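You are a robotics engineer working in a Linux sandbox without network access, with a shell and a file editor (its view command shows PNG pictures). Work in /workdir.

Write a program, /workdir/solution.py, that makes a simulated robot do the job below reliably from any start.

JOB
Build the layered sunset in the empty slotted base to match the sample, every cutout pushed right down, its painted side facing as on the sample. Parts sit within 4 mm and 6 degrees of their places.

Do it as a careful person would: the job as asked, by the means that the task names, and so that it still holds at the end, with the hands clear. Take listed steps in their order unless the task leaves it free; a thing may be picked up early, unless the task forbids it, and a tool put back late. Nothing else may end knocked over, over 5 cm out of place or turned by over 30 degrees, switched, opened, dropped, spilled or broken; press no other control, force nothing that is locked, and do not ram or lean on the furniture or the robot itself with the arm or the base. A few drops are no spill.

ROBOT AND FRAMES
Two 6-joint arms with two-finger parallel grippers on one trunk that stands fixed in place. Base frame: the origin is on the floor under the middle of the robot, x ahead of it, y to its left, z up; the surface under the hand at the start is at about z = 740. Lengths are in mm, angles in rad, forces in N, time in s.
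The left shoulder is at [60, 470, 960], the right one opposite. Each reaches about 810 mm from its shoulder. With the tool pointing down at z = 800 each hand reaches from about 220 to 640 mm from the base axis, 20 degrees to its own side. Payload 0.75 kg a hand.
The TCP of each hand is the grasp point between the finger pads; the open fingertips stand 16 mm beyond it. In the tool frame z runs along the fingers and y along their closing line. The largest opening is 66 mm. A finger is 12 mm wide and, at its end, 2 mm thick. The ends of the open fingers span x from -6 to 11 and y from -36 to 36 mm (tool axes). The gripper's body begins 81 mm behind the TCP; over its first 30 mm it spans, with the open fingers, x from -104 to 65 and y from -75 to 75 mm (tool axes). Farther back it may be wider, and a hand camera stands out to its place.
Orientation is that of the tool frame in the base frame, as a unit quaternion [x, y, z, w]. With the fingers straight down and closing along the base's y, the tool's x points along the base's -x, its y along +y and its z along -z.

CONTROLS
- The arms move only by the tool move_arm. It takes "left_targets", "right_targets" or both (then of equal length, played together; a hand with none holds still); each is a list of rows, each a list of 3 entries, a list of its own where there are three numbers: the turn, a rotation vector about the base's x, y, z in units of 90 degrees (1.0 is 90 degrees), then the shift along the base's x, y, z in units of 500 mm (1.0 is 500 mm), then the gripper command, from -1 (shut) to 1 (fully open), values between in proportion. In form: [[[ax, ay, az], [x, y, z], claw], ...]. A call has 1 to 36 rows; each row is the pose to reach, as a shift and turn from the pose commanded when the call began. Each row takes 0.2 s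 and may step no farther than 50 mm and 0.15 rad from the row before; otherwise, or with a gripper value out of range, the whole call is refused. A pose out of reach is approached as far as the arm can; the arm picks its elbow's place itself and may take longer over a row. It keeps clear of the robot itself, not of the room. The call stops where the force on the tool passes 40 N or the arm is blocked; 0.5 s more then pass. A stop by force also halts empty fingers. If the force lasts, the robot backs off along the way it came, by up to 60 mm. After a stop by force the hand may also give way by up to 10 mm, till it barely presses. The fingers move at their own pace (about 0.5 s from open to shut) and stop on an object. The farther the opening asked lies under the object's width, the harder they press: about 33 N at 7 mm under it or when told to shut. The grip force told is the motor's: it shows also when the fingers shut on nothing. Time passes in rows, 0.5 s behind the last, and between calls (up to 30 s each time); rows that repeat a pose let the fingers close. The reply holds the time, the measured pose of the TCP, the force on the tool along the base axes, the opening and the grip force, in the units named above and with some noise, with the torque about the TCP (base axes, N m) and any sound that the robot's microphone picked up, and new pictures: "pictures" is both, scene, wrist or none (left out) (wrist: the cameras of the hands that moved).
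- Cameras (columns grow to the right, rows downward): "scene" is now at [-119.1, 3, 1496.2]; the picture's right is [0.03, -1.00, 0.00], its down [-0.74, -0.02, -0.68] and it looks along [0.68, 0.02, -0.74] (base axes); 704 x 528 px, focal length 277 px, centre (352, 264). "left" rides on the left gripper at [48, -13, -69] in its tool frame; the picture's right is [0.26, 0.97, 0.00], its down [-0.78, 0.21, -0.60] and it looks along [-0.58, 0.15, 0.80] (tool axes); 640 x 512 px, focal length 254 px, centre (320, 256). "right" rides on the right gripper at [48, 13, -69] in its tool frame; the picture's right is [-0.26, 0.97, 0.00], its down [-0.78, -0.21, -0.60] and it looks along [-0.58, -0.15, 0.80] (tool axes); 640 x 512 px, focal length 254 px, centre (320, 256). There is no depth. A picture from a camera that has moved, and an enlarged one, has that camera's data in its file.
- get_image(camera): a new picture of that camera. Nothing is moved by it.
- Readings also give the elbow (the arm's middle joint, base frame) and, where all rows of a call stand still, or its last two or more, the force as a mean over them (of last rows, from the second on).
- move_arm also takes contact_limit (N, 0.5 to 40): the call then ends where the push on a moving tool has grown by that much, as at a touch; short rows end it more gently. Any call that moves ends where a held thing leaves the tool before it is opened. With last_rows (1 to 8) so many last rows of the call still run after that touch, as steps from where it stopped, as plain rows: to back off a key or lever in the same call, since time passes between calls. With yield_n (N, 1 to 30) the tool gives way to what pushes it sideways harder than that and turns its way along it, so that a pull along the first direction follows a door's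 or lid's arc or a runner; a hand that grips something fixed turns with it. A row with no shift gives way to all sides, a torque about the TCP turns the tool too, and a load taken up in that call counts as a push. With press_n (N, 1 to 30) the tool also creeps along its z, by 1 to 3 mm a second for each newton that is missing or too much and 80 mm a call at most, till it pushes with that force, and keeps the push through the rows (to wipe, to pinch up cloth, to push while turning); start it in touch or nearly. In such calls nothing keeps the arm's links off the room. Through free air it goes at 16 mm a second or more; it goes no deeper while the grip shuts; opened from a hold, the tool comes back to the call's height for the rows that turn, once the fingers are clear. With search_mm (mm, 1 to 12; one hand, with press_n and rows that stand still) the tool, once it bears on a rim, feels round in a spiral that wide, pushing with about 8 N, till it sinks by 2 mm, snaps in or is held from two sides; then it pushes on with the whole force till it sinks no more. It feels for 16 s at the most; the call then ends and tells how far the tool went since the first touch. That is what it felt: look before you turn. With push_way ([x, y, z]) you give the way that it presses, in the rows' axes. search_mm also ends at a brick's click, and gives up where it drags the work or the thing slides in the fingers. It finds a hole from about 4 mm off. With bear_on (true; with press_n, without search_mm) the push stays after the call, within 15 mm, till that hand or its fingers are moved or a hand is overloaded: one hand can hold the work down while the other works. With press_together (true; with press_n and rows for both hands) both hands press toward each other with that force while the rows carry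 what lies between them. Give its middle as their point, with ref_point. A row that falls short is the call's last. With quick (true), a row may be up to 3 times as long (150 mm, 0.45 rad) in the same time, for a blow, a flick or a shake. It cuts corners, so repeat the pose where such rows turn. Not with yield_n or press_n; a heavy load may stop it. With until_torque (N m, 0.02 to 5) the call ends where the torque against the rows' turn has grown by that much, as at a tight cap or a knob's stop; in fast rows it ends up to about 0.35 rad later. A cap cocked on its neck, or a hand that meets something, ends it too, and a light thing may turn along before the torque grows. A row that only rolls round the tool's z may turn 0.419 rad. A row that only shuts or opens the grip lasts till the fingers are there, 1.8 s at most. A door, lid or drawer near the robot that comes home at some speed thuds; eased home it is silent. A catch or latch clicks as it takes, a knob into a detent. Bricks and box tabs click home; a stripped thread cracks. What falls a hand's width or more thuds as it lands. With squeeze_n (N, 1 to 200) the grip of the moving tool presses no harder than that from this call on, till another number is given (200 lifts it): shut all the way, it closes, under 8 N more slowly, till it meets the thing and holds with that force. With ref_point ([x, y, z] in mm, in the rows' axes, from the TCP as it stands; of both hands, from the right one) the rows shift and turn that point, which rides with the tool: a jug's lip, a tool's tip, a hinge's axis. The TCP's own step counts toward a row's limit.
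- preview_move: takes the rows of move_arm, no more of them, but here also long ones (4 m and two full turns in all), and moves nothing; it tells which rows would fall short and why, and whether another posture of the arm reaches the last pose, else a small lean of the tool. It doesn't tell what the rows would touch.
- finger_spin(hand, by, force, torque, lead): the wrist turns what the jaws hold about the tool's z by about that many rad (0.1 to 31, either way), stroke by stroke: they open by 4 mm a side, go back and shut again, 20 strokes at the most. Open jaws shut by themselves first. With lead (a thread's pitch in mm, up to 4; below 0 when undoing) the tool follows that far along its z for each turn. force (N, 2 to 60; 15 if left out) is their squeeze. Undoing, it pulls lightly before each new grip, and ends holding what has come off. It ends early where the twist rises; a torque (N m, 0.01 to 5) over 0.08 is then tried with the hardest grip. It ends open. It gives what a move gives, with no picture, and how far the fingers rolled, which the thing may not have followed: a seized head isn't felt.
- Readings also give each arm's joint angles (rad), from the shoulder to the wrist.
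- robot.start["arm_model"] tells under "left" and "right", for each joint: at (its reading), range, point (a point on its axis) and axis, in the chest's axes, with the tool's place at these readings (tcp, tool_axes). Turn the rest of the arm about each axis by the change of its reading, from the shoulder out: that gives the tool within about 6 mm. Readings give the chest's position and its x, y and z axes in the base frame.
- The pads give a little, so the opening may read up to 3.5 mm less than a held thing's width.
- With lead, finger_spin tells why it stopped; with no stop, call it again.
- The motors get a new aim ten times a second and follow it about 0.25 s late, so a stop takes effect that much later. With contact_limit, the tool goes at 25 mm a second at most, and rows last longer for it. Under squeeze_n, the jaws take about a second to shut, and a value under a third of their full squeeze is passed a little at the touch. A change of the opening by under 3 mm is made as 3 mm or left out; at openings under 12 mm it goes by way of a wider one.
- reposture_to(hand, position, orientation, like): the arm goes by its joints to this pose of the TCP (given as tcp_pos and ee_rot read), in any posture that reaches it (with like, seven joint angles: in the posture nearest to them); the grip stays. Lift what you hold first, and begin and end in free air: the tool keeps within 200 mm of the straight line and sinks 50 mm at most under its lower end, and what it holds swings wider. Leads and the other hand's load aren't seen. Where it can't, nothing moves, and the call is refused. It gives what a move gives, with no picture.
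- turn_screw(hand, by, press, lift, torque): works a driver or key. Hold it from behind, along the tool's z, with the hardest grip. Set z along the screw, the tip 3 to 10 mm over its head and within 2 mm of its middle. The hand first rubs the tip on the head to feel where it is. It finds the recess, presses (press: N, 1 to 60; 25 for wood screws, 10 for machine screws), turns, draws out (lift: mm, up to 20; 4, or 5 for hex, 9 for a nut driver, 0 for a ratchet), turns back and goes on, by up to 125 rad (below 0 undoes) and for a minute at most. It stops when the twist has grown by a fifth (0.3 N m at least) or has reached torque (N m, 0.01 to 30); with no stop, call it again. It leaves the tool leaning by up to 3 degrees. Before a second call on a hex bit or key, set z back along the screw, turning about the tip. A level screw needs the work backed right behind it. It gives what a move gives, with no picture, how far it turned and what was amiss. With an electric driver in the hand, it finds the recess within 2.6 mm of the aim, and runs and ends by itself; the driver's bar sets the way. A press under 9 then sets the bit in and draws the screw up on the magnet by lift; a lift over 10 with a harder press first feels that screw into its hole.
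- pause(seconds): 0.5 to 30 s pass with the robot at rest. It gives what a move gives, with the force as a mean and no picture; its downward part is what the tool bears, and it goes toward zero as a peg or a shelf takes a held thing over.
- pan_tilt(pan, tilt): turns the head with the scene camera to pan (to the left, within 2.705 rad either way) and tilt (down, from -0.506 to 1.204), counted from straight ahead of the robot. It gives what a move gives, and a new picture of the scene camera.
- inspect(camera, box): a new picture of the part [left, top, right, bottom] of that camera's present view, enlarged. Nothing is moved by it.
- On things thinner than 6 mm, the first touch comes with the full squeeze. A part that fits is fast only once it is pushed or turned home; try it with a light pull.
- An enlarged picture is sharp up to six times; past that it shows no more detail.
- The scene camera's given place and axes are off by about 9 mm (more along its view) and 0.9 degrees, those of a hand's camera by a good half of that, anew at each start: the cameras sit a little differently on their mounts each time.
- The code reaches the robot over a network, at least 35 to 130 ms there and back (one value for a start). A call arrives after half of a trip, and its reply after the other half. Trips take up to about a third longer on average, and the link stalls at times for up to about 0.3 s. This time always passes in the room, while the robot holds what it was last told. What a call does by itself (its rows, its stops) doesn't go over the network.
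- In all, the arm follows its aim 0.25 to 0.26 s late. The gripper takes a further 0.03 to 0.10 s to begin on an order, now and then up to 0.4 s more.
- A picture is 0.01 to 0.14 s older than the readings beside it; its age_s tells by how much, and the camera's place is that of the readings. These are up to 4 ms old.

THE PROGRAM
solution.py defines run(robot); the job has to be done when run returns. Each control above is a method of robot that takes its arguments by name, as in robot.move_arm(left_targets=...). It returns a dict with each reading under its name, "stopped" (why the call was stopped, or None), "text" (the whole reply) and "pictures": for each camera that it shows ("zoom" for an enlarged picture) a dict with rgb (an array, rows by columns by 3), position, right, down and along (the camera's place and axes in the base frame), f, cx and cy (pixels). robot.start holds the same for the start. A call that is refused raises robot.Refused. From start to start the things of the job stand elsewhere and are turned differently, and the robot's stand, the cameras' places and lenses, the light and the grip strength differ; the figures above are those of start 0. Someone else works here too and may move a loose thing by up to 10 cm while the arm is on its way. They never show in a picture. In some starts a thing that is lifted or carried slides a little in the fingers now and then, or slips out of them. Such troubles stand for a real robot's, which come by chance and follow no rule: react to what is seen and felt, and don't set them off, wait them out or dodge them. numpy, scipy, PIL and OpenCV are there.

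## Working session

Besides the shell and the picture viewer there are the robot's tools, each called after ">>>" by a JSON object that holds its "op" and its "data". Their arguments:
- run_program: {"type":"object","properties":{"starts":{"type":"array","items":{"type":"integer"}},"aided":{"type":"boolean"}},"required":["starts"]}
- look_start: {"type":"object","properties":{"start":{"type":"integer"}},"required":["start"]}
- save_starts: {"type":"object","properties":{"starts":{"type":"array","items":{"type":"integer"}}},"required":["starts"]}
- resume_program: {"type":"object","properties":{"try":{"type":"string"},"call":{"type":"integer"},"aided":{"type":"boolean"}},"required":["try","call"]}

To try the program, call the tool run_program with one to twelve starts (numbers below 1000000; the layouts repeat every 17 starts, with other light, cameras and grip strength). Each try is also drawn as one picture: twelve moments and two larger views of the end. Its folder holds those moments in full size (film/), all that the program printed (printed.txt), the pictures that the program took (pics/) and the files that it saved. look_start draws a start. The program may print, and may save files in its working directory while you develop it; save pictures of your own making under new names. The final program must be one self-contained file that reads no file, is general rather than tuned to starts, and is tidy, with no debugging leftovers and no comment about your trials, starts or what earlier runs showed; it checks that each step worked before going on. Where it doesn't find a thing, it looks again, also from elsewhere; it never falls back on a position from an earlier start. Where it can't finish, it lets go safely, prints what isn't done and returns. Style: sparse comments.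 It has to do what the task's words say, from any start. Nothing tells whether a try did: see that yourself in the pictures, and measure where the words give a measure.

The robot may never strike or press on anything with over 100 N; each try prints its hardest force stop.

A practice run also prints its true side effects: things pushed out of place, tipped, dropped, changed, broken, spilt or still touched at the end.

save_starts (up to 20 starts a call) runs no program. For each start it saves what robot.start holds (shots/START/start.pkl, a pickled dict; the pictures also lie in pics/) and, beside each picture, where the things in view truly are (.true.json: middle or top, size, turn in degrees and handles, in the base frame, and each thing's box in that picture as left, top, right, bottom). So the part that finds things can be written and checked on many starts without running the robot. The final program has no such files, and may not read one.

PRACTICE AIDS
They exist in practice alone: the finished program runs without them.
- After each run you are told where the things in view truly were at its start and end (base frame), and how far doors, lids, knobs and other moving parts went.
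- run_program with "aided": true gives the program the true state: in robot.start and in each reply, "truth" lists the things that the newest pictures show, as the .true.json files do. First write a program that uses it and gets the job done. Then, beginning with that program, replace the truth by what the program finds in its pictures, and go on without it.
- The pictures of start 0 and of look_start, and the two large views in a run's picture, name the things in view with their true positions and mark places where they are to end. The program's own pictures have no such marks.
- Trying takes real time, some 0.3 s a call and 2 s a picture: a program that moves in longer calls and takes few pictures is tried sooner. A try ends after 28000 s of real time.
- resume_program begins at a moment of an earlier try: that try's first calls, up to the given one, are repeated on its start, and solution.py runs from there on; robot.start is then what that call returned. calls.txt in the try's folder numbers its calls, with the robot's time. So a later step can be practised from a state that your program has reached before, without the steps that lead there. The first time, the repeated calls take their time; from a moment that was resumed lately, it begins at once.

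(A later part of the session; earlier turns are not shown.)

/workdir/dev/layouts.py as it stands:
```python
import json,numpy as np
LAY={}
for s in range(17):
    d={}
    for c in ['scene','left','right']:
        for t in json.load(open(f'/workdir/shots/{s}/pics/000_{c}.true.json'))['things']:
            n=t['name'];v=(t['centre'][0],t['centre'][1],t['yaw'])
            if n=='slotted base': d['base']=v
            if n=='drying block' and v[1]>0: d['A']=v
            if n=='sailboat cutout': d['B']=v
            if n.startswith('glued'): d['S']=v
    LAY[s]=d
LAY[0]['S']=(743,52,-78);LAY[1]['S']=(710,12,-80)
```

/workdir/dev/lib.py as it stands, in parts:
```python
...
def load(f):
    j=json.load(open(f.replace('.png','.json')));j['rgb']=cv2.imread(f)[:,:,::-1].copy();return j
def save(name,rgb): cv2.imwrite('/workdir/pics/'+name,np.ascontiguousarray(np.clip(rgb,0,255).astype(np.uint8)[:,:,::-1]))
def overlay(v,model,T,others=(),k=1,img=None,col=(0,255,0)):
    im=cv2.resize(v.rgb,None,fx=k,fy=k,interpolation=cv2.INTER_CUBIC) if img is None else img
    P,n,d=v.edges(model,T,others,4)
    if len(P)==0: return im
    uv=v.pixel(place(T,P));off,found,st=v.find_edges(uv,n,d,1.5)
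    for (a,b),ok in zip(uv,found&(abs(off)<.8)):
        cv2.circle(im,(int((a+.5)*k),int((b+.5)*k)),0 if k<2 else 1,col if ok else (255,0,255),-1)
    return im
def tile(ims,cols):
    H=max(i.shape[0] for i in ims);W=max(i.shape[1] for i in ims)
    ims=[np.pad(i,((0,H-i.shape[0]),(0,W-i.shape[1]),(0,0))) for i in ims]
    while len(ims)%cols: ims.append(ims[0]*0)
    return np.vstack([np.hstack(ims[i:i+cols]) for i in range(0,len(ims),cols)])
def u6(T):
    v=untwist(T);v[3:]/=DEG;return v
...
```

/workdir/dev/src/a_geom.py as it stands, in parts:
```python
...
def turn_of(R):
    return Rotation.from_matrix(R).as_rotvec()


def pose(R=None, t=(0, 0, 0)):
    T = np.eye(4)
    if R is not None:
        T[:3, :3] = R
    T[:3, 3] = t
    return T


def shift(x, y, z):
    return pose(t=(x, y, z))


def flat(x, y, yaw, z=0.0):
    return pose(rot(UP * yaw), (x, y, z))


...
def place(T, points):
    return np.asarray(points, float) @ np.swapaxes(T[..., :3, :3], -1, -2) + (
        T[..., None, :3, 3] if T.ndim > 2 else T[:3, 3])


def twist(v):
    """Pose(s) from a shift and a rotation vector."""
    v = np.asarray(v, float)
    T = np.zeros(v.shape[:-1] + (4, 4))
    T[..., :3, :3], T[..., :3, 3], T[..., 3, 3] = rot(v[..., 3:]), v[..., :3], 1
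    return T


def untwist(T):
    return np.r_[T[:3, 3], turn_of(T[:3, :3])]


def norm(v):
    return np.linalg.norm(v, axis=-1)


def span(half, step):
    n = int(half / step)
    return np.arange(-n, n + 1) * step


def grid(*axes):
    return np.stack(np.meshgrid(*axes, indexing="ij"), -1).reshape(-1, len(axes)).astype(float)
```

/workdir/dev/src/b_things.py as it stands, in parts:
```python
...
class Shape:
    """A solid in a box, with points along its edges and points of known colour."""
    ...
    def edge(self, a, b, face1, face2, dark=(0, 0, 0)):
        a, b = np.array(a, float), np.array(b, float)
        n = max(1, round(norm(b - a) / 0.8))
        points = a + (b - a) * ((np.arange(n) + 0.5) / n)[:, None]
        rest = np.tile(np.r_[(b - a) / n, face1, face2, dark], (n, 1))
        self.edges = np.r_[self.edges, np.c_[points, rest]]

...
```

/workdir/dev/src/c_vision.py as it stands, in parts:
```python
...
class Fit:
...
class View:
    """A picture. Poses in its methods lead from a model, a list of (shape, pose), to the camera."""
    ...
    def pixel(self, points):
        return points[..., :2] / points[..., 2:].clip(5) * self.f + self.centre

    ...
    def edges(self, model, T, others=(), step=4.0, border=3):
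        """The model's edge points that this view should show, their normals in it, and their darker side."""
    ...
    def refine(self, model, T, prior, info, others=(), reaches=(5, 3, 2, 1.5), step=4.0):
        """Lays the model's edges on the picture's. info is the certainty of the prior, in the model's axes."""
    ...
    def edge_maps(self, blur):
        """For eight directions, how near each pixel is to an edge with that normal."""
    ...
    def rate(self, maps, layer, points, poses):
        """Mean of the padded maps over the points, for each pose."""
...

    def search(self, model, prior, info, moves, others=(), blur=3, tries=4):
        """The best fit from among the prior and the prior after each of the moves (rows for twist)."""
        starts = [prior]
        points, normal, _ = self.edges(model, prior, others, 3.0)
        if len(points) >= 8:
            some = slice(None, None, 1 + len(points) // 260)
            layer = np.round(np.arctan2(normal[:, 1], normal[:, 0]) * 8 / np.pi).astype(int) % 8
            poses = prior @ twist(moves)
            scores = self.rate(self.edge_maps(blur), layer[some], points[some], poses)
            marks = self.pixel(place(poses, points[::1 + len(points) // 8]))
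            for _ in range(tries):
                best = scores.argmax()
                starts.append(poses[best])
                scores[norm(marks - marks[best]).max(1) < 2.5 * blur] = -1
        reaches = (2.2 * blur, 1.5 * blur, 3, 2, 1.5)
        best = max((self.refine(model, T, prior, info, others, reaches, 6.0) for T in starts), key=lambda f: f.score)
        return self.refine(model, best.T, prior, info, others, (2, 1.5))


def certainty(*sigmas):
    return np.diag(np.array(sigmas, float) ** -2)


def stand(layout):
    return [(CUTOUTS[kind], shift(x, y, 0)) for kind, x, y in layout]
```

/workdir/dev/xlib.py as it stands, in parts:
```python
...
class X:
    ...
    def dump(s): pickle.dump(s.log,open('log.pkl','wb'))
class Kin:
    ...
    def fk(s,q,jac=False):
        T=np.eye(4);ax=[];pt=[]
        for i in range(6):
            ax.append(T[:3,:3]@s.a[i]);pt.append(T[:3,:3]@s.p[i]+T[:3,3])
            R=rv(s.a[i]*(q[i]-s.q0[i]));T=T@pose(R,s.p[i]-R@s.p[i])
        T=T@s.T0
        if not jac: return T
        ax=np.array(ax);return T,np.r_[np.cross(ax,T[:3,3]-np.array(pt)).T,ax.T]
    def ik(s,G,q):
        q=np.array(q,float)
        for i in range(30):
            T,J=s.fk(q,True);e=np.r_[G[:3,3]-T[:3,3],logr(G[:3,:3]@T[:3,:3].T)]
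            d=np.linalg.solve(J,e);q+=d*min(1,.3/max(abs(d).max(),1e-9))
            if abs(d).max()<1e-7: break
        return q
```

View /workdir/pics/t.png

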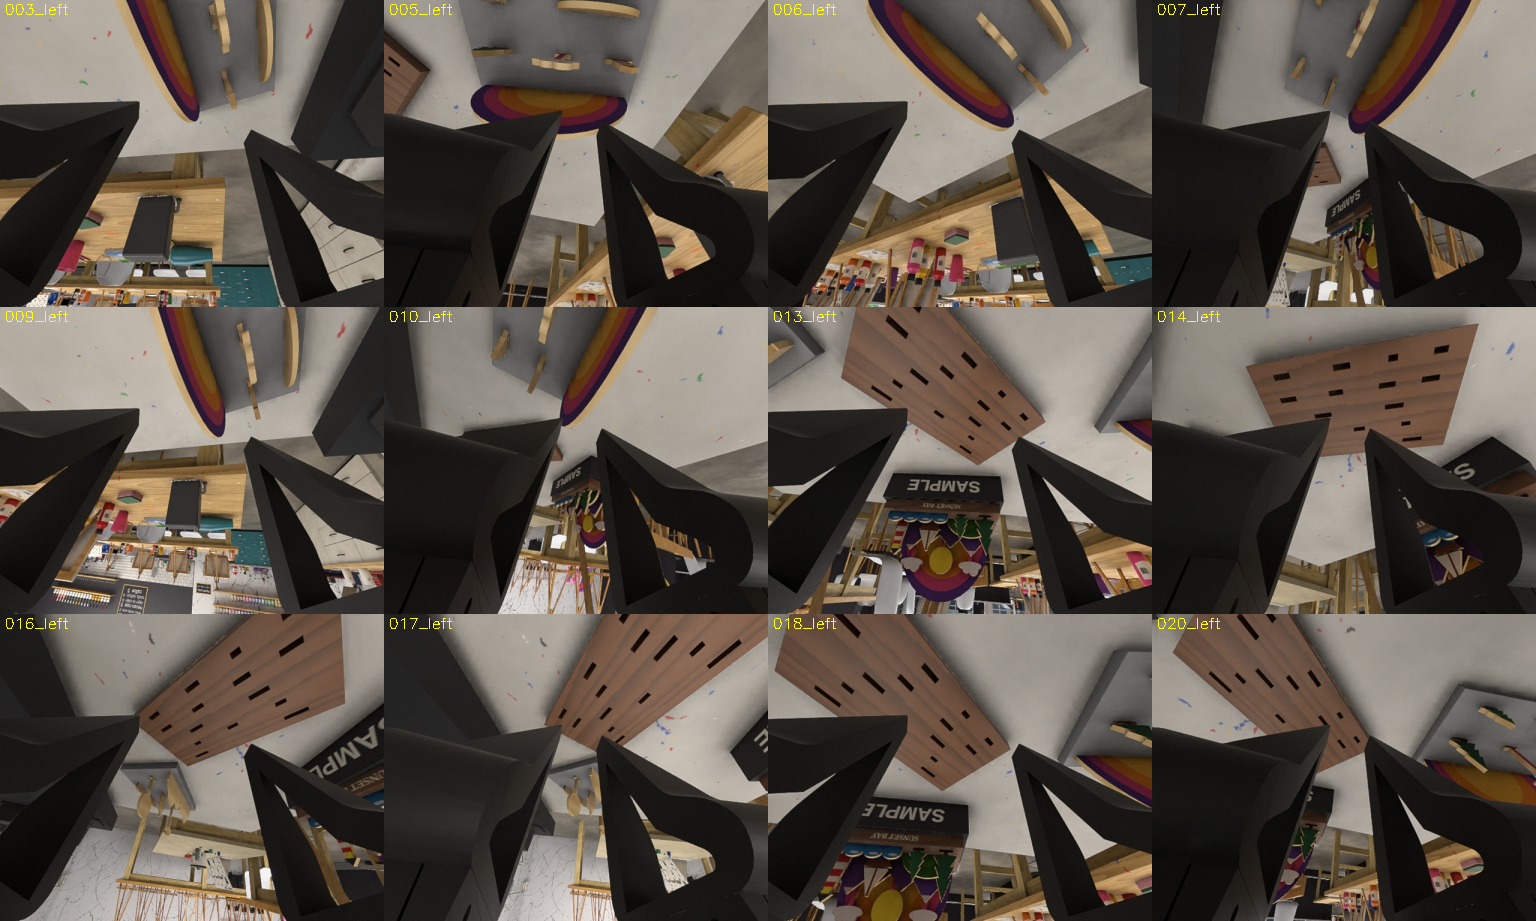

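```bash
cd /workdir/dev; cat > src/d_fingers.py <<'EOF'
# ---------------------------------------------------------------- the fingers
# The tip frame has the tool's axes and lies midway between the ends of the fingers.

TIP = shift(4.6, 0, 16)


def finger_corners(back, opening, side):
    """Corners of a finger's section so far behind its end: near and far from the camera, inner and outer."""
    near, far = 4.92 + 0.201 * back, -4.98 - 0.362 * back
    inner, outer = opening / 2 + 0.2 + 0.1 * back, opening / 2 + 2.02 + 0.441 * back
    return np.array([(x, side * y, -back) for x in (near, far) for y in (inner, outer)])


def finger_model(opening):
    shape = Shape((0, 0, 900), (1, 1, 901))
    for side in (-1, 1):
        end, start, middle, root = (finger_corners(back, opening, side) for back in (0, 1, 30, 50))
        shape.edge(start[1], middle[1], -UP, -UP, (-1, -0.2 * side, 0))
        shape.edge(start[2], root[2], -UP, -UP, (0.3, side, 0))
        shape.edge(end[0] - 1.5 * X, end[2] + 1.5 * X, -UP, -UP, (0, side, -0.3))
    return [(shape, np.eye(4))]


def mask_fingers(view, tip, opening):
    """Marks what the fingers hide; tip leads from the tip frame to the camera."""
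    for side in (-1, 1):
        blade = np.concatenate([finger_corners(back, opening, side) for back in range(0, 100, 3)])
        bulge = np.concatenate([finger_corners(back, opening, side) + (back - 32) * 0.45 * X
                                for back in range(32, 100, 3)])
        for points in (blade, bulge):
            seen = place(tip, points)
            hull = cv2.convexHull(view.pixel(seen[seen[:, 2] > 5]).round().astype(np.int32))
            cv2.fillConvexPoly(view.free, hull, 0)
    view.free = cv2.erode(view.free, np.ones((3, 3), np.uint8), iterations=round(view.f / 127))


def locate_fingers(shots, nominal):
    """Where the tip frame lies before the camera, from (view, opening) pairs; and how well it fits."""
    info = certainty(5, 5, 7, 0.01, 0.01, 0.01)
    moves = np.c_[grid(span(13, 1), span(13, 1), span(24, 1.5)) @ nominal[:3, :3], np.zeros((27 * 27 * 33, 3))]
    models = [finger_model(opening) for _, opening in shots]
    scores = sum(view.scores(model, nominal, moves, blur=2)[0] for (view, _), model in zip(shots, models))
    best = Fit(nominal)
    for _ in range(4):
        move = moves[scores.argmax()]
        scores[norm(moves - move) < 4] = -9
        T, known = nominal @ twist(move), [np.zeros((6, 6))] * len(shots)
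        pulls, fits = [np.zeros(6)] * len(shots), []
        for reach in (4, 3, 2, 1.5, 1.5):
            fits = [view.refine(model, T, T, 3 * info, reaches=(reach,), step=3.0) for (view, _), model in zip(shots, models)]
            good = [f for f in fits if f.count]
            pull = sum((f.info + 3 * info) @ untwist(inv(T) @ f.T) for f in good) + info @ untwist(inv(T) @ nominal)
            T = T @ twist(np.linalg.solve(sum(f.info for f in good) + info, pull))
        fit = Fit(T, min(f.share for f in fits), score=sum(f.score for f in fits))
        best = max(best, fit, key=lambda f: f.score)
    return best
EOF
python3 - <<'EOF'
s=open('/workdir/dev/src/c_vision.py').read()
old=s[s.index("    def search(self"):s.index("def certainty")]
new='''    def scores(self, model, prior, moves, others=(), blur=3):
        """How well the model's edges match after each of the moves (rows for twist), and where that puts them."""
        points, normal, _ = self.edges(model, prior, others, 3.0)
        if len(points) < 8:
            return np.zeros(len(moves)), np.zeros((len(moves), 1, 2))
        some = slice(None, None, 1 + len(points) // 260)
        layer = np.round(np.arctan2(normal[:, 1], normal[:, 0]) * 8 / np.pi).astype(int) % 8
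        poses = prior @ twist(moves)
        return (self.rate(self.edge_maps(blur), layer[some], points[some], poses),
                self.pixel(place(poses, points[::1 + len(points) // 8])))

    def search(self, model, prior, info, moves, others=(), blur=3, tries=4):
        """The best fit from among the prior and the prior after each of the moves."""
        scores, marks = self.scores(model, prior, moves, others, blur)
        starts = [prior]
        for _ in range(tries):
            best = scores.argmax()
            starts.append(prior @ twist(moves[best]))
            scores[norm(marks - marks[best]).max(1) < 2.5 * blur] = -1
        reaches = (2.2 * blur, 1.5 * blur, 3, 2, 1.5)
        best = max((self.refine(model, T, prior, info, others, reaches, 6.0) for T in starts), key=lambda f: f.score)
        return self.refine(model, best.T, prior, info, others, (2, 1.5))


'''
open('/workdir/dev/src/c_vision.py','w').write(s.replace(old,new))
EOF
cat > m18.py <<'EOF'
from lib import *
def tool(o,h): return pose(Rotation.from_quat(o[h+'_ee_rot']).as_matrix(),o[h+'_tcp_pos'])
ims=[]
for s in(7,16):
    L=pickle.load(open(f'../runs/014_start{s}/log.pkl','rb'))
    for h in('left','right'):
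        O=[o for t,o,c in L if t.startswith(h)]
        V=[View(o['pictures'][h]) for o in O];nom=inv(V[0].camera)@tool(O[0],h)@TIP
        for i in range(0,12,2):
            t=time.time();f=locate_fingers([(V[j],O[j][h+'_gripper_width']) for j in(i,i+1)],nom)
            print(s,h,i,'%.2f %.2f'%(f.share,time.time()-t),u6(inv(nom)@f.T))
        for j in(6,7):
            v=V[j];mask_fingers(v,f.T,O[j][h+'_gripper_width']);im=v.rgb.copy();im[...,0]+=80*(1-v.free);ims.append(im[::2,::2])
save('t.png',tile(ims,4))
EOF
python3 m18.py
```

```text
7 left 0 0.96 0.41 [ 4.3   0.17 -1.62  0.41  0.31 -0.05]
7 left 2 0.86 0.33 [ 4.27  0.17 -1.6   0.42  0.26 -0.06]
7 left 4 0.92 0.32 [ 4.28  0.16 -1.57  0.43  0.3  -0.06]
7 left 6 1.00 0.27 [ 4.29  0.19 -1.62  0.39  0.3  -0.07]
7 left 8 0.86 0.31 [ 4.3   0.2  -1.6   0.32  0.31 -0.1 ]
7 left 10 0.87 0.28 [ 4.26  0.21 -1.59  0.28  0.2  -0.11]
7 right 0 0.92 0.25 [ 5.52 -5.74 -0.03 -0.02 -0.23  0.27]
7 right 2 0.85 0.24 [ 5.55 -5.68 -0.15 -0.07 -0.24  0.25]
7 right 4 0.84 0.25 [ 5.48 -5.73  0.11  0.04 -0.26  0.32]
7 right 6 0.88 0.25 [ 5.51 -5.74  0.    0.04 -0.29  0.27]
7 right 8 0.87 0.25 [ 5.39 -5.6  -0.26  0.74 -0.78  0.72]
7 right 10 0.84 0.27 [ 5.5  -5.75  0.01  0.12 -0.26  0.3 ]
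16 left 0 0.97 0.26 [-0.93  2.48  0.45 -0.24  0.14 -0.03]
16 left 2 0.95 0.33 [-0.95  2.5   0.43 -0.31  0.05 -0.06]
16 left 4 0.86 0.25 [-0.94  2.5   0.48 -0.29  0.09 -0.05]
16 left 6 0.94 0.25 [-0.93  2.49  0.43 -0.28  0.09 -0.05]
16 left 8 0.69 0.25 [-0.96  2.49  0.38 -0.49 -0.01 -0.16]
16 left 10 0.88 0.25 [-0.97  2.51  0.45 -0.38  0.05 -0.11]
16 right 0 0.95 0.25 [ 2.04  2.67  6.35 -0.08  0.21  0.04]
16 right 2 0.92 0.25 [ 2.08  2.64  6.3  -0.09  0.27 -0.03]
16 right 4 0.81 0.25 [ 2.    2.67  6.48 -0.14  0.16  0.01]
16 right 6 0.95 0.28 [2.07 2.61 6.54 0.07 0.34 0.06]
16 right 8 0.68 0.29 [2.09 2.58 6.44 0.19 0.26 0.07]
16 right 10 0.82 0.27 [ 2.07  2.61  6.42 -0.01  0.36  0.02]
```

View /workdir/pics/t.png

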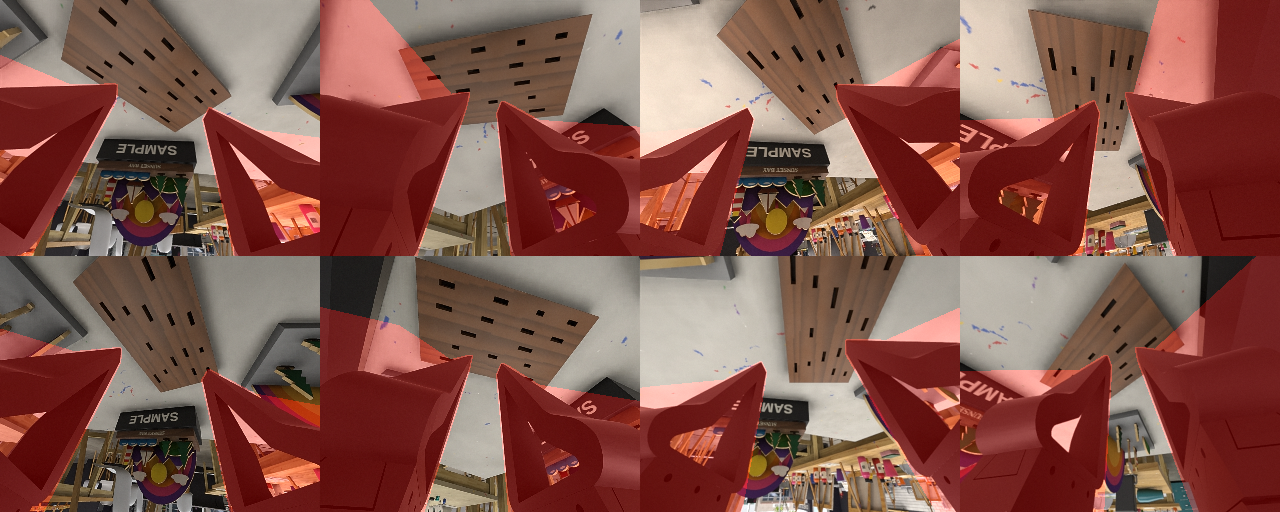

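```bash
cd /workdir/dev; sed -i 's/(back - 32) \* 0.45 \* X/(back - 45) * 0.2 * X/; s/for back in range(32, 100, 3)/for back in range(45, 100, 3)/; s/        T, known = nominal @ twist(move), .*/        T = nominal @ twist(move)/; /pulls, fits = /d' src/d_fingers.py
cat > m19.py <<'EOF'
from lib import *
from xlib import Kin
def tool(o,h): return pose(Rotation.from_quat(o[h+'_ee_rot']).as_matrix(),o[h+'_tcp_pos'])
I=np.eye(4)
MOD={'base':([(BASE,I)],764),'A':([(BLOCKS[0],I)]+stand(RACKS[0]),760),'B':([(BLOCKS[1],I)]+stand(RACKS[1]),760),'S':([(PLINTH,I),(BASE,shift(0,0,24))]+[(c,shift(0,0,24)@M) for c,M in stand(DESIGN)],810)}
OUT={};ims=[]
for s in(7,16):
    L=pickle.load(open(f'../runs/014_start{s}/log.pkl','rb'));st=pickle.load(open(f'../runs/014_start{s}/j.pkl','rb'))[1]
    for h in('left','right'):
        O=[(t,o) for t,o,c in L if t.startswith(h)];k=Kin(st,h)
        V=[View(o['pictures'][h]) for t,o in O];nom=inv(V[0].camera)@tool(O[0][1],h)@TIP
        tip=locate_fingers([(V[j],O[j][1][h+'_gripper_width']) for j in(0,1)],nom).T
        obs=[]
        for i,((t,o),v) in enumerate(zip(O,V)):
            mask_fingers(v,tip,o[h+'_gripper_width']);n='base' if t[-1]=='B' else 'A' if h=='left' else 'B'
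            x,y,a=LAY[s][n];W=flat(x,y,a*DEG,MOD[n][1]);Tt=v.camera@nom
            P=tip@inv(Tt)@W
            rng=np.random.default_rng(0);mv=rng.normal(0,1,(40000,6))*[10,10,8,.04,.04,.05]
            Ms=inv(P)@tip@twist(mv)@inv(tip)@P
            mv=np.c_[Ms[:,:3,3],turn_of(Ms[:,:3,:3])]
            f=v.search(MOD[n][0],P,certainty(30,30,30,.1,.1,.1),mv,blur=4,tries=8)
            true=W@inv(f.T)@tip
            q=np.array(o[h+'_joint angles'])[k.j]
            print(s,h,n,'%.2f'%f.share,f.count,u6(inv(Tt)@true),q)
            obs.append((n,f,Tt,k.ik(Tt@inv(TIP),q)))
            if i in(1,7): im=overlay(v,MOD[n][0],f.T);im[...,0]+=60*(1-v.free);ims.append(cv2.resize(im,None,fx=.6,fy=.6,interpolation=cv2.INTER_AREA))
        OUT[s,h]=(obs,tip,k)
pickle.dump({k:([(n,f.T,f.info,f.share,Tt,q) for n,f,Tt,q in v[0]],v[1],v[2]) for k,v in OUT.items()},open('arm.pkl','wb'));save('t.png',tile(ims,4))
EOF
python3 m19.py
```

```text
7 left A 0.95 627 [-0.16 -0.74  0.12  0.95  1.24 -0.91] [ 0.16 -0.17  2.11 -0.13  1.19  1.38]
7 left A 0.92 667 [-2.38 -1.92 -0.06  1.66 -0.31 -0.82] [ 0.12 -0.21  2.11  0.    1.24  0.14]
7 left A 0.95 710 [-0.71 -1.63  0.24  1.4   0.8  -0.95] [ 0.24 -0.13  2.04 -0.1   1.18  0.89]
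7 left A 0.92 637 [-4.18 -1.16 -0.31  0.57 -1.33 -0.9 ] [ 0.28 -0.18  2.08  0.09  1.2  -0.92]
7 left A 0.93 656 [ 0.96  1.07  0.7   0.49  1.54 -0.83] [ 0.48 -0.08  2.   -0.37  1.26  1.68]
7 left A 0.94 557 [-4.23  1.58 -1.1  -0.06 -1.38 -0.94] [-0.01 -0.18  2.14  0.38  1.09 -1.31]
7 left base 1.00 404 [ 1.05 -1.15 -1.52  1.59  0.63 -1.04] [ 1.03  0.46  1.43 -0.19  1.12  0.9 ]
7 left base 0.97 415 [-2.24 -3.4  -1.2   1.65 -0.74 -0.58] [ 0.93  0.62  1.16  0.01  1.35 -0.12]
7 left base 1.00 434 [-4.25 -1.28 -1.62  0.52 -1.45 -1.04] [ 0.81  0.35  1.63  0.26  0.98 -0.88]
7 left base 0.99 368 [-5.27 -1.08 -1.98  0.11 -1.55 -0.82] [ 0.82  0.41  1.49  0.29  1.15 -1.2 ]
7 left base 1.00 422 [ 1.01 -1.27 -1.02  1.64  0.68 -0.96] [ 0.92  0.46  1.49 -0.07  1.16  0.89]
7 left base 1.00 338 [ 1.62 -0.38 -1.13  1.42  1.05 -0.98] [ 1.02  0.35  1.56 -0.17  1.18  1.18]
7 right B 0.94 622 [ 0.64  4.48 -1.98 -3.41  1.11  3.48] [ 0.61 -0.34  2.21 -0.07  1.08  0.41]
7 right B 0.91 427 [ 6.   -1.92 -1.12 -0.36  4.03  2.96] [ 0.69 -0.24  2.07 -0.3   1.28  1.52]
7 right B 0.90 607 [ 3.97  1.2  -2.24 -2.25  3.2   3.02] [ 0.74 -0.01  1.83 -0.14  1.23  1.06]
7 right B 0.91 697 [-5.52  3.2  -2.96 -3.07 -2.4   2.84] [ 0.63 -0.1   1.99  0.07  1.22 -0.55]
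7 right B 0.93 580 [ 5.38 -0.93 -1.6  -0.99  3.72  3.45] [ 0.87 -0.21  2.12 -0.36  1.14  1.39]
7 right B 0.93 331 [-8.04 -3.83 -4.64  0.28 -3.88  2.58] [ 0.51  0.01  1.89  0.3   1.25 -1.5 ]
7 right base 1.00 332 [-0.93  3.18 -4.67 -3.4   0.56  3.48] [ 0.97  0.58  1.23 -0.05  1.13  0.35]
7 right base 0.99 338 [-4.97  3.39 -5.59 -3.01 -2.38  3.09] [ 0.98  0.57  1.27  0.08  1.21 -0.45]
7 right base 1.00 390 [-6.22  0.17 -6.11 -1.7  -3.78  2.55] [ 0.92  0.74  0.98  0.15  1.36 -0.96]
7 right base 1.00 361 [-7.36 -1.82 -6.96  0.28 -4.32  2.02] [ 0.93  0.67  1.02  0.23  1.46 -1.4 ]
7 right base 0.99 392 [ 0.21  3.34 -4.77 -3.35  1.16  3.36] [ 1.07  0.64  1.18 -0.09  1.16  0.54]
7 right base 0.99 351 [ 3.92  1.37 -3.85 -2.55  2.7   3.04] [ 1.08  0.61  1.13 -0.18  1.31  1.01]
16 left A 0.97 700 [ 1.6  -1.66 -0.41  2.25  0.8  -2.21] [ 0.39  0.14  1.73 -0.12  1.23  1.34]
16 left A 0.92 745 [-1.82 -3.85 -0.01  1.67 -1.47 -2.11] [0.37 0.13 1.71 0.01 1.3  0.13]
16 left A 0.97 681 [ 0.95 -3.3  -0.28  2.27 -0.17 -2.18] [ 0.45  0.22  1.6  -0.08  1.25  0.86]
16 left A 0.94 650 [-5.45 -2.75 -0.15 -0.42 -1.82 -2.13] [ 0.48  0.21  1.6   0.09  1.3  -0.89]
16 left A 0.93 672 [ 3.62 -0.98 -0.86  2.    1.19 -2.13] [ 0.61  0.27  1.54 -0.35  1.32  1.57]
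16 left A 0.95 592 [-4.4  -0.4  -1.38 -0.98 -1.61 -2.24] [ 0.28  0.17  1.71  0.34  1.16 -1.21]
16 left base 1.00 388 [ 1.05 -7.67  0.16  2.11 -0.54 -3.06] [ 1.16  0.58  1.23 -0.16  1.2   0.87]
16 left base 1.00 439 [-6.01 -6.77  0.51  0.91 -1.75 -2.74] [ 1.06  0.76  0.9   0.02  1.47 -0.12]
16 left base 1.00 510 [-8.36 -2.09 -0.09 -0.74 -1.77 -3.07] [ 0.96  0.45  1.48  0.25  1.05 -0.86]
16 left base 1.00 391 [-8.68  0.23  0.42 -1.16 -1.6  -2.85] [ 0.97  0.52  1.3   0.28  1.24 -1.16]
16 left base 0.97 412 [ 1.06 -7.18 -0.11  2.15 -0.32 -3.08] [ 1.06  0.55  1.34 -0.05  1.2   0.87]
16 left base 0.98 328 [ 3.54 -7.01 -0.22  2.11  0.19 -3.11] [ 1.17  0.45  1.41 -0.16  1.23  1.15]
16 right B 0.88 626 [-6.09 -2.89  0.33  2.67 -1.81 -4.17] [ 0.51 -0.47  2.31 -0.08  1.1   0.42]
16 right B 0.87 308 [-5.4   5.64 -2.51 -0.6  -4.01 -3.29] [ 0.6  -0.34  2.17 -0.3   1.29  1.55]
16 right B 0.84 497 [-5.3   1.89 -0.66  1.26 -3.55 -3.79] [ 0.67 -0.13  1.98 -0.14  1.21  1.07]
16 right B 0.84 563 [-1.36 -5.59  1.06  3.3   1.75 -3.69] [ 0.55 -0.23  2.12  0.06  1.21 -0.55]
16 right B 0.83 441 [-6.77  5.02 -2.14 -0.11 -3.62 -4.05] [ 0.81 -0.33  2.24 -0.36  1.15  1.41]
16 right B 0.85 437 [ 2.72 -1.92  3.13  0.09  3.95 -3.54] [ 0.41 -0.12  2.04  0.31  1.23 -1.53]
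16 right base 0.86 312 [-4.61 -0.11  1.88  2.97 -1.49 -4.64] [ 0.98  0.33  1.67 -0.07  0.95  0.37]
16 right base 0.89 250 [-2.13 -4.56  2.79  3.25  1.57 -4.23] [ 0.99  0.31  1.7   0.09  1.05 -0.46]
16 right base 0.78 315 [-0.08 -4.89  3.83  1.92  3.14 -3.95] [ 0.92  0.44  1.51  0.16  1.13 -1.01]
16 right base 0.94 427 [ 3.34 -4.01  4.53  0.31  3.89 -3.28] [ 0.93  0.38  1.51  0.24  1.28 -1.46]
16 right base 0.86 342 [-4.31 -0.28  2.41  2.48 -2.12 -4.58] [ 1.1   0.38  1.64 -0.09  0.97  0.57]
16 right base 0.78 223 [-5.72  0.21  1.64  0.76 -3.27 -3.94] [ 1.1   0.32  1.59 -0.19  1.13  1.06]
```

View /workdir/pics/t.png

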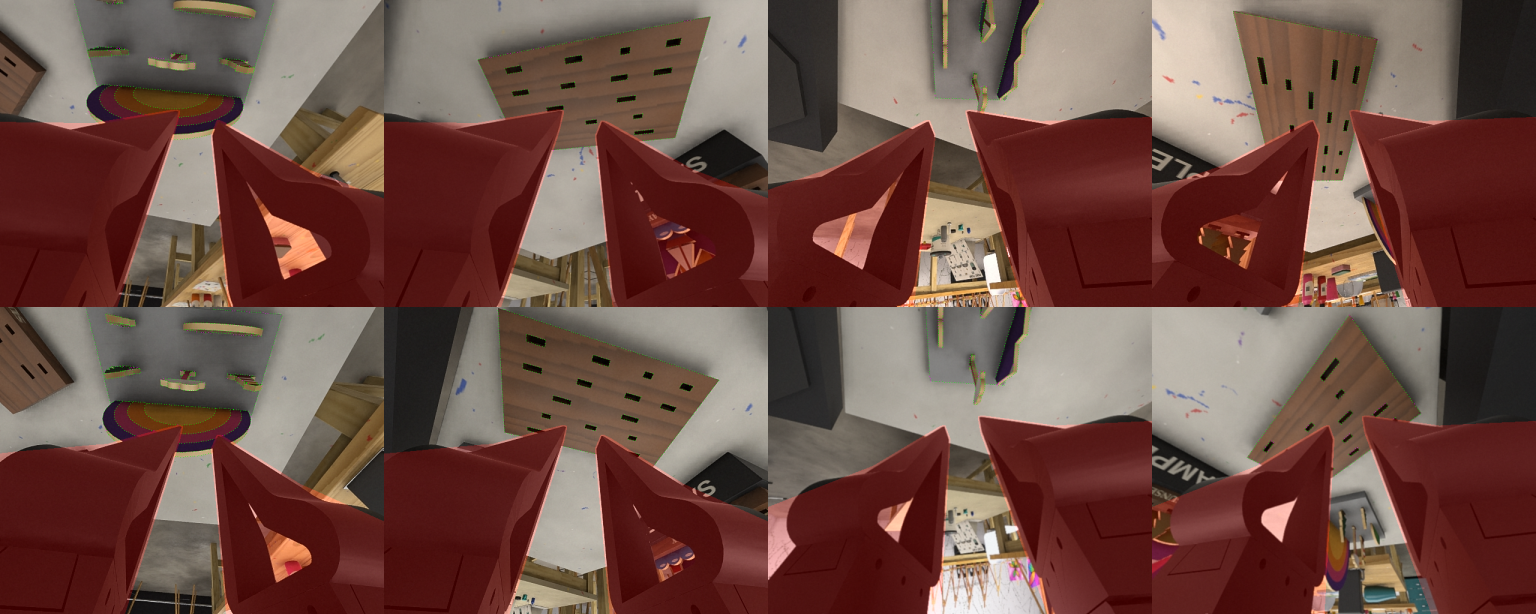

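```bash
cd /workdir/dev; sed -i 's/(back - 45) \* 0.2 \* X/(back - 45) * 0.27 * X/' src/d_fingers.py
cat > m20.py <<'EOF'
from lib import *
from xlib import Kin
from scipy.optimize import least_squares
D=pickle.load(open('arm.pkl','rb'));Z={'base':764,'A':760,'B':760}
for name,sig in(('joints',dict(q=.04,t=1e-6,r=1e-6,f=1e-9,b=1e-6)),('joints+tool',dict(q=.04,t=1,r=.01,f=1e-9,b=1e-6)),('j+t+flex',dict(q=.04,t=1,r=.01,f=.02,b=1e-6)),('j+t+flex+base',dict(q=.04,t=1,r=.01,f=.02,b=1))):
  print(name)
  for (s,h),(obs,tip,k) in D.items():
    names=sorted({o[0] for o in obs})
    def res(x,show=False):
        R=[]
        for n,T,info,sh,Tt,q in obs:
            i=names.index(n);o=np.array(LAY[s][n])+x[21+3*i:24+3*i];W=flat(o[0],o[1],o[2]*DEG,Z[n])
            F,J=k.fk(q,True);g=J[2]/400
            dq=x[:6]+np.r_[0,x[12]*g[1],x[13]*g[2],0,x[14]*g[4],0]
            pred=shift(60,470 if h=='left' else -470,960)@twist(x[15:21])@shift(-60,-470 if h=='left' else 470,-960)@k.fk(q+dq)@TIP@twist(x[6:12]);true=W@inv(T)@tip
            R.append(untwist(inv(pred)@true)*[1,1,1,57,57,57])
        if show: return np.array(R)
        return np.r_[(np.array(R)/[.4,.4,.4,.15,.15,.15]).ravel(),x/np.r_[[sig['q']]*6,[sig['t']]*3,[sig['r']]*3,[sig['f']]*3,[sig['b']*2]*3,[sig['b']*.005]*3,[.4,.4,.3]*2]]
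    x=least_squares(res,np.zeros(27),x_scale=np.r_[[.01]*6,[1]*3,[.01]*6,[1]*3,[.01]*3,[1]*6]).x
    print(' ',s,h[0],'rms',res(x,1).std(0),'q',(x[:6]*1e3).round(),'t',x[6:9].round(1),(x[9:15]*1e3).round(),x[15:18].round(1),(x[18:21]*1e3).round())
EOF
python3 m20.py
```

```text
joints
  7 l rms [0.43 0.88 0.23 0.09 0.09 0.06] q [-6. -6.  4. 28. -8.  5.] t [-0.  0.  0.] [ 0. -0. -0.  0.  0.  0.] [ 0.  0. -0.] [-0.  0.  0.]
  7 r rms [0.58 0.47 0.57 0.13 0.19 0.08] q [-22.  -8.  -0.  72.  -2.   6.] t [-0. -0.  0.] [-0.  0.  0.  0. -0. -0.] [ 0. -0. -0.] [ 0.  0. -0.]
  16 l rms [0.49 0.88 0.74 0.13 0.12 0.1 ] q [  2.  -9.  13.  21. -33.  39.] t [-0. -0.  0.] [ 0. -0. -0. -0. -0.  0.] [-0.  0. -0.] [ 0. -0.  0.]
  16 r rms [0.81 0.78 0.41 0.2  0.15 0.08] q [ 25.  10.  -7. -69.  -7. -14.] t [-0. -0.  0.] [ 0. -0.  0. -0. -0. -0.] [ 0.  0. -0.] [-0. -0.  0.]
joints+tool
  7 l rms [0.26 0.29 0.18 0.09 0.07 0.06] q [ -5.  -7.   7.  26. -10.   1.] t [-2.   0.3 -0. ] [ 5.  0. -0.  0.  0.  0.] [-0.  0. -0.] [-0.  0.  0.]
  7 r rms [0.34 0.34 0.41 0.13 0.21 0.06] q [-20.  -9.  -3.  70.   1.   7.] t [-0.3 -1.4  0.8] [-2.  1.  1.  0.  0.  0.] [ 0. -0. -0.] [ 0.  0. -0.]
  16 l rms [0.4  0.32 0.81 0.13 0.11 0.11] q [  3. -10.  16.  19. -35.  33.] t [-1.6 -0.  -0.1] [ 4. -1. -2. -0. -0.  0.] [-0.  0.  0.] [ 0. -0.  0.]
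  16 r rms [0.35 0.66 0.44 0.19 0.12 0.08] q [ 28.  10.  -4. -70. -10.  -7.] t [-0.9 -1.4 -0.5] [ 2. -0.  0. -0. -0. -0.] [0. 0. 0.] [-0. -0.  0.]
j+t+flex
  7 l rms [0.26 0.29 0.18 0.08 0.07 0.07] q [ -5.  -6.   7.  26. -10.   1.] t [-2.   0.3 -0.1] [ 5.  0. -0.  1. -0.  5.] [-0.  0. -0.] [-0.  0.  0.]
  7 r rms [0.34 0.33 0.37 0.1  0.18 0.07] q [-20.  -2.   0.  70.   1.   8.] t [-0.4 -1.4  0.3] [-2.  0.  1.  4.  5.  3.] [-0. -0. -0.] [ 0.  0. -0.]
  16 l rms [0.4  0.3  0.36 0.09 0.14 0.11] q [  3. -30.  26.  19. -35.  34.] t [-1.6 -0.1  0.6] [  4.   0.  -2. -14.   8.  21.] [-0.  0. -0.] [-0. -0. -0.]
  16 r rms [0.35 0.66 0.39 0.19 0.12 0.08] q [ 28.   8. -12. -70. -10.  -8.] t [-0.9 -1.3 -0.4] [  2.  -0.   0.  -2. -11.   6.] [ 0.  0. -0.] [-0. -0.  0.]
j+t+flex+base
  7 l rms [0.14 0.18 0.14 0.04 0.05 0.04] q [-2. -1. -1. 25. -7.  4.] t [-2.1  0.2  0.2] [ 3.  0. -0.  2.  1.  2.] [-1.1  2.5 -0.4] [-0.  2.  0.]
  7 r rms [0.26 0.24 0.19 0.07 0.12 0.04] q [-15.   5. -16.  62.   3.  12.] t [-0.5 -1.7  0.3] [ 0.  1.  2.  3. -5.  8.] [-1.1 -2.2 -0.4] [ 8.  5. -0.]
  16 l rms [0.15 0.15 0.26 0.06 0.07 0.05] q [ -4.  -0.   2.  20. -29.  32.] t [-1.9 -0.2  0.1] [ 4.  1. -2. -2.  2.  8.] [-5.7  0.8 -1. ] [-2. -4.  0.]
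  16 r rms [0.24 0.62 0.28 0.2  0.08 0.08] q [ 21.   5.   3. -64. -13. -13.] t [-0.8 -1.1 -0.1] [-1. -0. -0.  1. -2.  0.] [0.3 3.1 1. ] [-6. -6.  0.]
```

```bash
cd /workdir/dev; python3 -c "
import pickle,numpy as np
np.set_printoptions(suppress=True,linewidth=200,precision=4)
for s in (0,5):
  st=pickle.load(open(f'../shots/{s}/start.pkl','rb'))
  for h in ('left','right')[:2-(s>0)]:
    m=st['arm_model'][h]
    for k,v in m.items(): print(h,k,v)
  print(st['chest position'],st['chest axes'])
"; cat e5.py e6.py | head -70
```

```text
left at [0.72361, 0.19391, 0.0, 1.44391, 0.0014, 1.52734, 0.71838]
left range [[-3.05433, 3.05433], [-1.81514, 1.22173], [0.0, 0.0], [0.03491, 3.10669], [-3.05433, 3.05433], [-1.8326, 2.19911], [-3.05433, 3.05433]]
left point [[60.0, 470.0, -48.0], [60.0, 470.0, 0.0], [60.0, 470.0, 0.0], [147.1, 393.0, 282.9], [296.6, 260.9, 269.5], [371.4, 194.8, 262.8], [369.5, 196.4, 158.1]]
left axis [[0.0, 0.0, -1.0], [0.6621, 0.7494, 0.0], [0.0, 0.0, 0.0], [0.6621, 0.7494, 0.0], [-0.7477, 0.6607, 0.0669], [0.6621, 0.7494, -0.0014], [0.0185, -0.0145, 0.9997]]
left slides [False, False, False, False, False, False, False]
left tcp [367.8, 197.7, 63.2]
left tool_axes [[-0.9998, 0.0042, 0.0177], [0.0045, 0.9999, 0.0144], [-0.0177, 0.0145, -0.9997]]
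right at [0.89884, 0.25429, 0.0, 1.26746, 0.00105, 1.64218, 0.89535]
right range [[-3.05433, 3.05433], [-1.81514, 1.22173], [0.0, 0.0], [0.03491, 3.10669], [-3.05433, 3.05433], [-1.8326, 2.19911], [-3.05433, 3.05433]]
right point [[60.0, -470.0, -48.1], [60.0, -470.0, 0.0], [60.0, -470.0, 0.0], [142.9, -365.8, 275.4], [267.2, -209.5, 285.2], [329.4, -131.4, 290.1], [327.9, -133.1, 185.4]]
right axis [[0.0, 0.0, 1.0], [-0.7826, 0.6226, 0.0], [0.0, 0.0, 0.0], [-0.7826, 0.6226, 0.0], [0.6218, 0.7816, 0.0491], [-0.7826, 0.6225, 0.001], [-0.0147, -0.0168, -0.9998]]
right slides [False, False, False, False, False, False, False]
right tcp [326.5, -134.7, 90.4]
right tool_axes [[-0.9999, -0.0027, 0.0139], [-0.0029, 0.9999, -0.0168], [-0.0139, -0.0168, -0.9998]]
[0.0, 0.1, 960.1] [[1.0, -0.0004, 0.0], [0.0004, 1.0, 0.0], [0.0, 0.0, 1.0]]
left at [0.59743, 0.19373, 0.0, 1.54357, 0.00122, 1.42733, 0.59359]
left range [[-3.05433, 3.05433], [-1.81514, 1.22173], [0.0, 0.0], [0.03491, 3.10669], [-3.05433, 3.05433], [-1.8326, 2.19911], [-3.05433, 3.05433]]
left point [[60.0, 470.0, -48.0], [60.0, 470.0, 0.0], [60.0, 470.0, 0.0], [156.1, 404.6, 282.9], [319.2, 293.7, 249.7], [400.7, 238.2, 233.2], [398.6, 239.5, 128.4]]
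left axis [[0.0, 0.0, -1.0], [0.5625, 0.8268, 0.0], [0.0, 0.0, 0.0], [0.5625, 0.8268, 0.0], [-0.8154, 0.5547, 0.1659], [0.5623, 0.8269, -0.0012], [0.0198, -0.012, 0.9997]]
left slides [False, False, False, False, False, False, False]
left tcp [396.8, 240.6, 33.5]
left tool_axes [[-0.9998, 0.0026, 0.0191], [0.0028, 0.9999, 0.012], [-0.019, 0.012, -0.9997]]
[-0.0, 0.1, 960.0] [[1.0, -0.0004, 0.0], [0.0004, 1.0, 0.0], [0.0, 0.0, 1.0]]
def run(robot):
    x=X(robot)
    x.go('right',pose(down(0),[250,-470,1100]))
    x.go('left',pose(down(0),[300,100,950]),g=-1)
    b=[t for t in robot.start['truth'] if t['name']=='slotted base'][0]
    B=pose(rv([0,0,np.radians(b['yaw'])]),b['centre'][:2]+[764])
    P=min([B[:3,:3]@[sx*75,sy*92,0]+B[:3,3] for sx in(-1,1) for sy in(-1,1)],key=lambda p:np.hypot(p[0]-60,p[1]-470))
    x.go('left',pose(down(0),P+[0,0,150]));x.go('left',pose(down(0),P+[0,0,8]))
    c=B[:3,3];loc=B[:3,:3].T@(P-c);sg=-np.sign(loc[0]*loc[1])
    for a in range(10,110,10):
        Q=rv([0,0,sg*np.radians(a)])@(P-c)+c
        o=x.go('left',pose(down(0),Q+[0,0,8]),step=5);print(o['left_tcp_pos'],o['left_force'],o['stopped'])
    x.by('left',(0,0,200))
    x.go('left',pose(down(0),[250,470,1100]))
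    robot.pan_tilt(pan=0,tilt=.85)
    x.dump()
def run(robot):
    x=X(robot)
    tr=robot.start['truth']
    bl=[t for t in tr if t['name']=='sailboat cutout']
    h='left' if max(bl,key=lambda t:t['centre'][0])['centre'][1]>0 else 'right'
    o='right' if h=='left' else 'left'
    b=max(bl,key=lambda t:t['centre'][0])
    x.go(o,pose(down(0),[250,470 if o=='left' else -470,1100]))
    B=pose(rv([0,0,np.radians(b['yaw'])]),b['centre'][:2]+[760])
    ps={'left':[(-55,-55,20,65),(80,-55,26,40),(-95,0,40,55),(-10,0,52,65),(85,0,38,52),(-60,55,70,100),(60,55,70,100)],'right':[(-35,-55,10,45),(35,-55,10,45),(-90,0,52,65),(0,0,35,50),(90,0,52,65),(-60,55,35,70),(60,55,35,70)]}[h]
    for px,py,pz,r in ps:
        P=B[:3,:3]@[px,py,pz]+B[:3,3]
        R=B[:3,:3]@rv([np.radians(42),0,0])@down(90)
        d=R@np.array([-.17,0,.985]);cam=P-d*(250+max(py,0)*.5)
        T=pose(R,cam-R@[48,0,-69])
        p=x.go(h,T,pictures='wrist',hold=2,tag='full')['pictures'][h]
        x.zoom(h,p,P,max(54,r*1.25),tag='zoom')
    x.go(h,pose(down(0),[330,230 if h=='left' else -230,1000]))
    x.go(h,pose(down(0),[480,-130,900]))
    for g in (1,0,-.5,-1):
        x.by(h,g=g,hold=3,pictures='wrist',tag='finger');x.rec('fz',robot.inspect(camera=h,box=[160,100,480,356]))
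    x.dump()
```

```bash
cd /workdir/dev; cat > src/e_joints.py <<'EOF'
# ---------------------------------------------------------------- an arm's joints
# Waist, shoulder, elbow, forearm roll, wrist, roll. Poses are counted from the shoulder.

UPPER_ARM, BEND, FOREARM, HAND = np.hypot(300, 60), np.arctan2(60, 300), 300.0, 200.0
AXES = (2, 1, 1, 2, 1, 2)
LINKS = np.array([(0, 0, 0), (60, 0, 300), (0, 0, FOREARM), (0, 0, 0), (0, 0, 0), (0, 0, HAND)], float)
LOWEST, HIGHEST = np.array([-2.9, -1.7, 0.42, -2.9, 0.2, -2.9]), np.array([2.9, 1.15, 3.0, 2.9, 2.12, 2.9])


def about(axis, angle):
    i, j = (axis + 1) % 3, (axis + 2) % 3
    T = np.tile(np.eye(4), np.shape(angle) + (1, 1))
    T[..., i, i] = T[..., j, j] = np.cos(angle)
    T[..., j, i], T[..., i, j] = np.sin(angle), -np.sin(angle)
    return T


def frames(q):
    """The frame at the far end of each link; the last is the tool's."""
    chain = [np.eye(4)]
    for k in range(6):
        chain.append(chain[-1] @ about(AXES[k], q[..., k]) @ shift(*LINKS[k]))
    return chain[1:]


def jacobian(q, point):
    chain = frames(q)
    axes = np.array([T[:3, axis] for T, axis in zip(chain, AXES)])
    pivots = np.array([place(T, -link) for T, link in zip(chain, LINKS)])
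    return np.c_[np.cross(axes, point - pivots), axes].T


def joints_for(T):
    """Joint angles for tool poses; out of reach, the elbow is straight and so out of its range."""
    x, y, z = np.moveaxis(T[..., :3, 3] - HAND * T[..., :3, 2], -1, 0)
    far = np.sqrt(x * x + y * y + z * z)
    fold = np.arccos(np.clip((far ** 2 - UPPER_ARM ** 2 - FOREARM ** 2) / (2 * UPPER_ARM * FOREARM), -1, 1))
    lift = np.arctan2(FOREARM * np.sin(fold), UPPER_ARM + FOREARM * np.cos(fold))
    waist, shoulder, elbow = np.arctan2(y, x), np.arctan2(np.hypot(x, y), z) - lift - BEND, fold + BEND
    W = about(1, -shoulder - elbow) @ about(2, -waist) @ T
    return np.stack([waist, shoulder, elbow, np.arctan2(W[..., 1, 2], W[..., 0, 2]), np.arccos(W[..., 2, 2].clip(-1, 1)),
                     np.arctan2(W[..., 2, 1], -W[..., 2, 0])], -1)


def in_range(q):
    return ((q > LOWEST) & (q < HIGHEST)).all(-1)
EOF
cat > m21.py <<'EOF'
from lib import *
def tool(o,h): return pose(Rotation.from_quat(o[h+'_ee_rot']).as_matrix(),o[h+'_tcp_pos'])
A=[];B=[]
for s in(7,16):
    L=pickle.load(open(f'../runs/014_start{s}/log.pkl','rb'));st=pickle.load(open(f'../runs/014_start{s}/j.pkl','rb'))[1]
    for h,sg in(('left',-1),('right',1)):
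        root=pose(np.array(st['chest axes']).T,st['chest position'])@shift(*st['arm_model'][h]['point'][1])
        R=[];D=[];TT=[];E=[]
        for t,o,c in L:
            if not t.startswith(h): continue
            q=np.array(o[h+'_joint angles'])[[0,1,3,4,5,6]]*[sg,1,1,sg,1,sg];F=root@frames(q)[-1]
            cam=View(o['pictures'][h]).camera
            R.append(np.r_[u6(inv(F)@tool(o,h)),u6(inv(F)@cam)])
            d=joints_for(inv(root)@c[h])-q;J=jacobian(q,frames(q)[-1][:3,3])
            tau=J.T@np.r_[np.array(o.get(h+'_mean force',o[h+'_force']))/1000,o[h+'_ft_torque']]
            D.append(d);TT.append(tau)
        R=np.array(R);D=np.array(D);TT=np.array(TT);print(s,h,R.mean(0),'\n   sd',R.std(0))
        print('  K',np.array([np.polyfit(D[:,j],TT[:,j],1) for j in range(6)]).T.round(2).tolist(),'\n  cor',np.array([np.corrcoef(D[:,j],TT[:,j])[0,1] for j in range(6)]),'sd tau',TT.std(0),'mean',TT.mean(0),'d',D.mean(0)*1e3,D.std(0)*1e3)
print(o['text'])
EOF
python3 m21.py
```

```text
7 left [  0.18  -0.05  -0.52  -0.01  -0.07  -0.06  48.13 -12.42 -69.18 -31.19 -24.08  72.37] 
   sd [0.41 0.48 0.31 0.07 0.05 0.06 0.4  0.45 0.37 0.1  0.07 0.05]
  K [[6.94, 14.01, -75.36, 1.54, 17.88, 1.79], [0.04, 0.24, 0.1, 0.02, 0.51, 0.0]] 
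  cor [ 0.25  0.61 -0.68  0.28  0.24  0.59] sd tau [0.27 0.23 1.32 0.08 0.85 0.03] mean [ 0.03  0.27  0.7   0.02  0.37 -0.  ] d [-1.87  1.68 -7.92 -0.21 -8.13 -2.36] [ 9.54 10.01 11.92 14.41 11.45 10.14]
7 right [  0.28  -0.08  -0.46  -0.01  -0.05   0.03  48.84  11.98 -70.03 -25.65 -33.44 100.84] 
   sd [0.34 0.59 0.52 0.05 0.04 0.07 1.   1.53 0.52 0.06 0.11 0.07]
  K [[-2.29, 4.0, -37.02, -2.05, 15.8, -2.32], [-0.13, 0.32, 0.88, -0.04, 0.62, 0.03]] 
  cor [-0.06  0.21 -0.58 -0.45  0.36 -0.55] sd tau [0.27 0.39 1.34 0.06 0.97 0.06] mean [-0.15  0.31  0.59 -0.01  0.26  0.01] d [  7.09  -1.73   8.02 -11.51 -22.85  11.64] [ 6.48 20.82 21.08 12.92 22.06 14.15]
16 left [  0.22   0.    -0.43  -0.01  -0.05  -0.05  48.02 -12.39 -69.36 -31.16 -24.02  72.42] 
   sd [0.29 0.66 0.36 0.07 0.07 0.04 0.29 0.58 0.32 0.05 0.06 0.05]
  K [[9.51, 5.53, -17.01, 1.22, -0.17, -5.57], [0.03, 0.36, 0.9, -0.0, 0.55, -0.03]] 
  cor [ 0.16  0.2  -0.23  0.16 -0.   -0.41] sd tau [0.26 0.33 1.33 0.07 0.87 0.06] mean [-0.02  0.34  0.91  0.01  0.56  0.  ] d [ -5.33  -3.53  -0.58   7.74 -10.52  -5.69] [ 4.45 11.83 17.97  9.22 22.74  4.34]
16 right [  0.03  -0.06  -0.48   0.    -0.06   0.03  48.61  12.44 -69.95 -25.72 -33.45 100.85] 
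   sd [0.14 0.29 0.35 0.04 0.05 0.08 0.45 1.14 0.36 0.04 0.04 0.06]
  K [[-6.97, -2.26, -38.17, 1.81, 14.17, -1.06], [-0.04, 0.3, 0.41, 0.0, 0.41, 0.01]] 
  cor [-0.24 -0.14 -0.65  0.22  0.43 -0.33] sd tau [0.2  0.26 1.05 0.08 0.68 0.03] mean [-0.1   0.3   0.52 -0.02  0.21 -0.01] d [  8.46   1.    -2.88 -12.08 -14.39  13.68] [ 6.88 16.21 17.8  10.23 20.68  9.93]Traceback (most recent call last):
  File "/workdir/dev/m21.py", line 19, in <module>
    print(o['text'])
          ~^^^^^^^^
KeyError: 'text'
```

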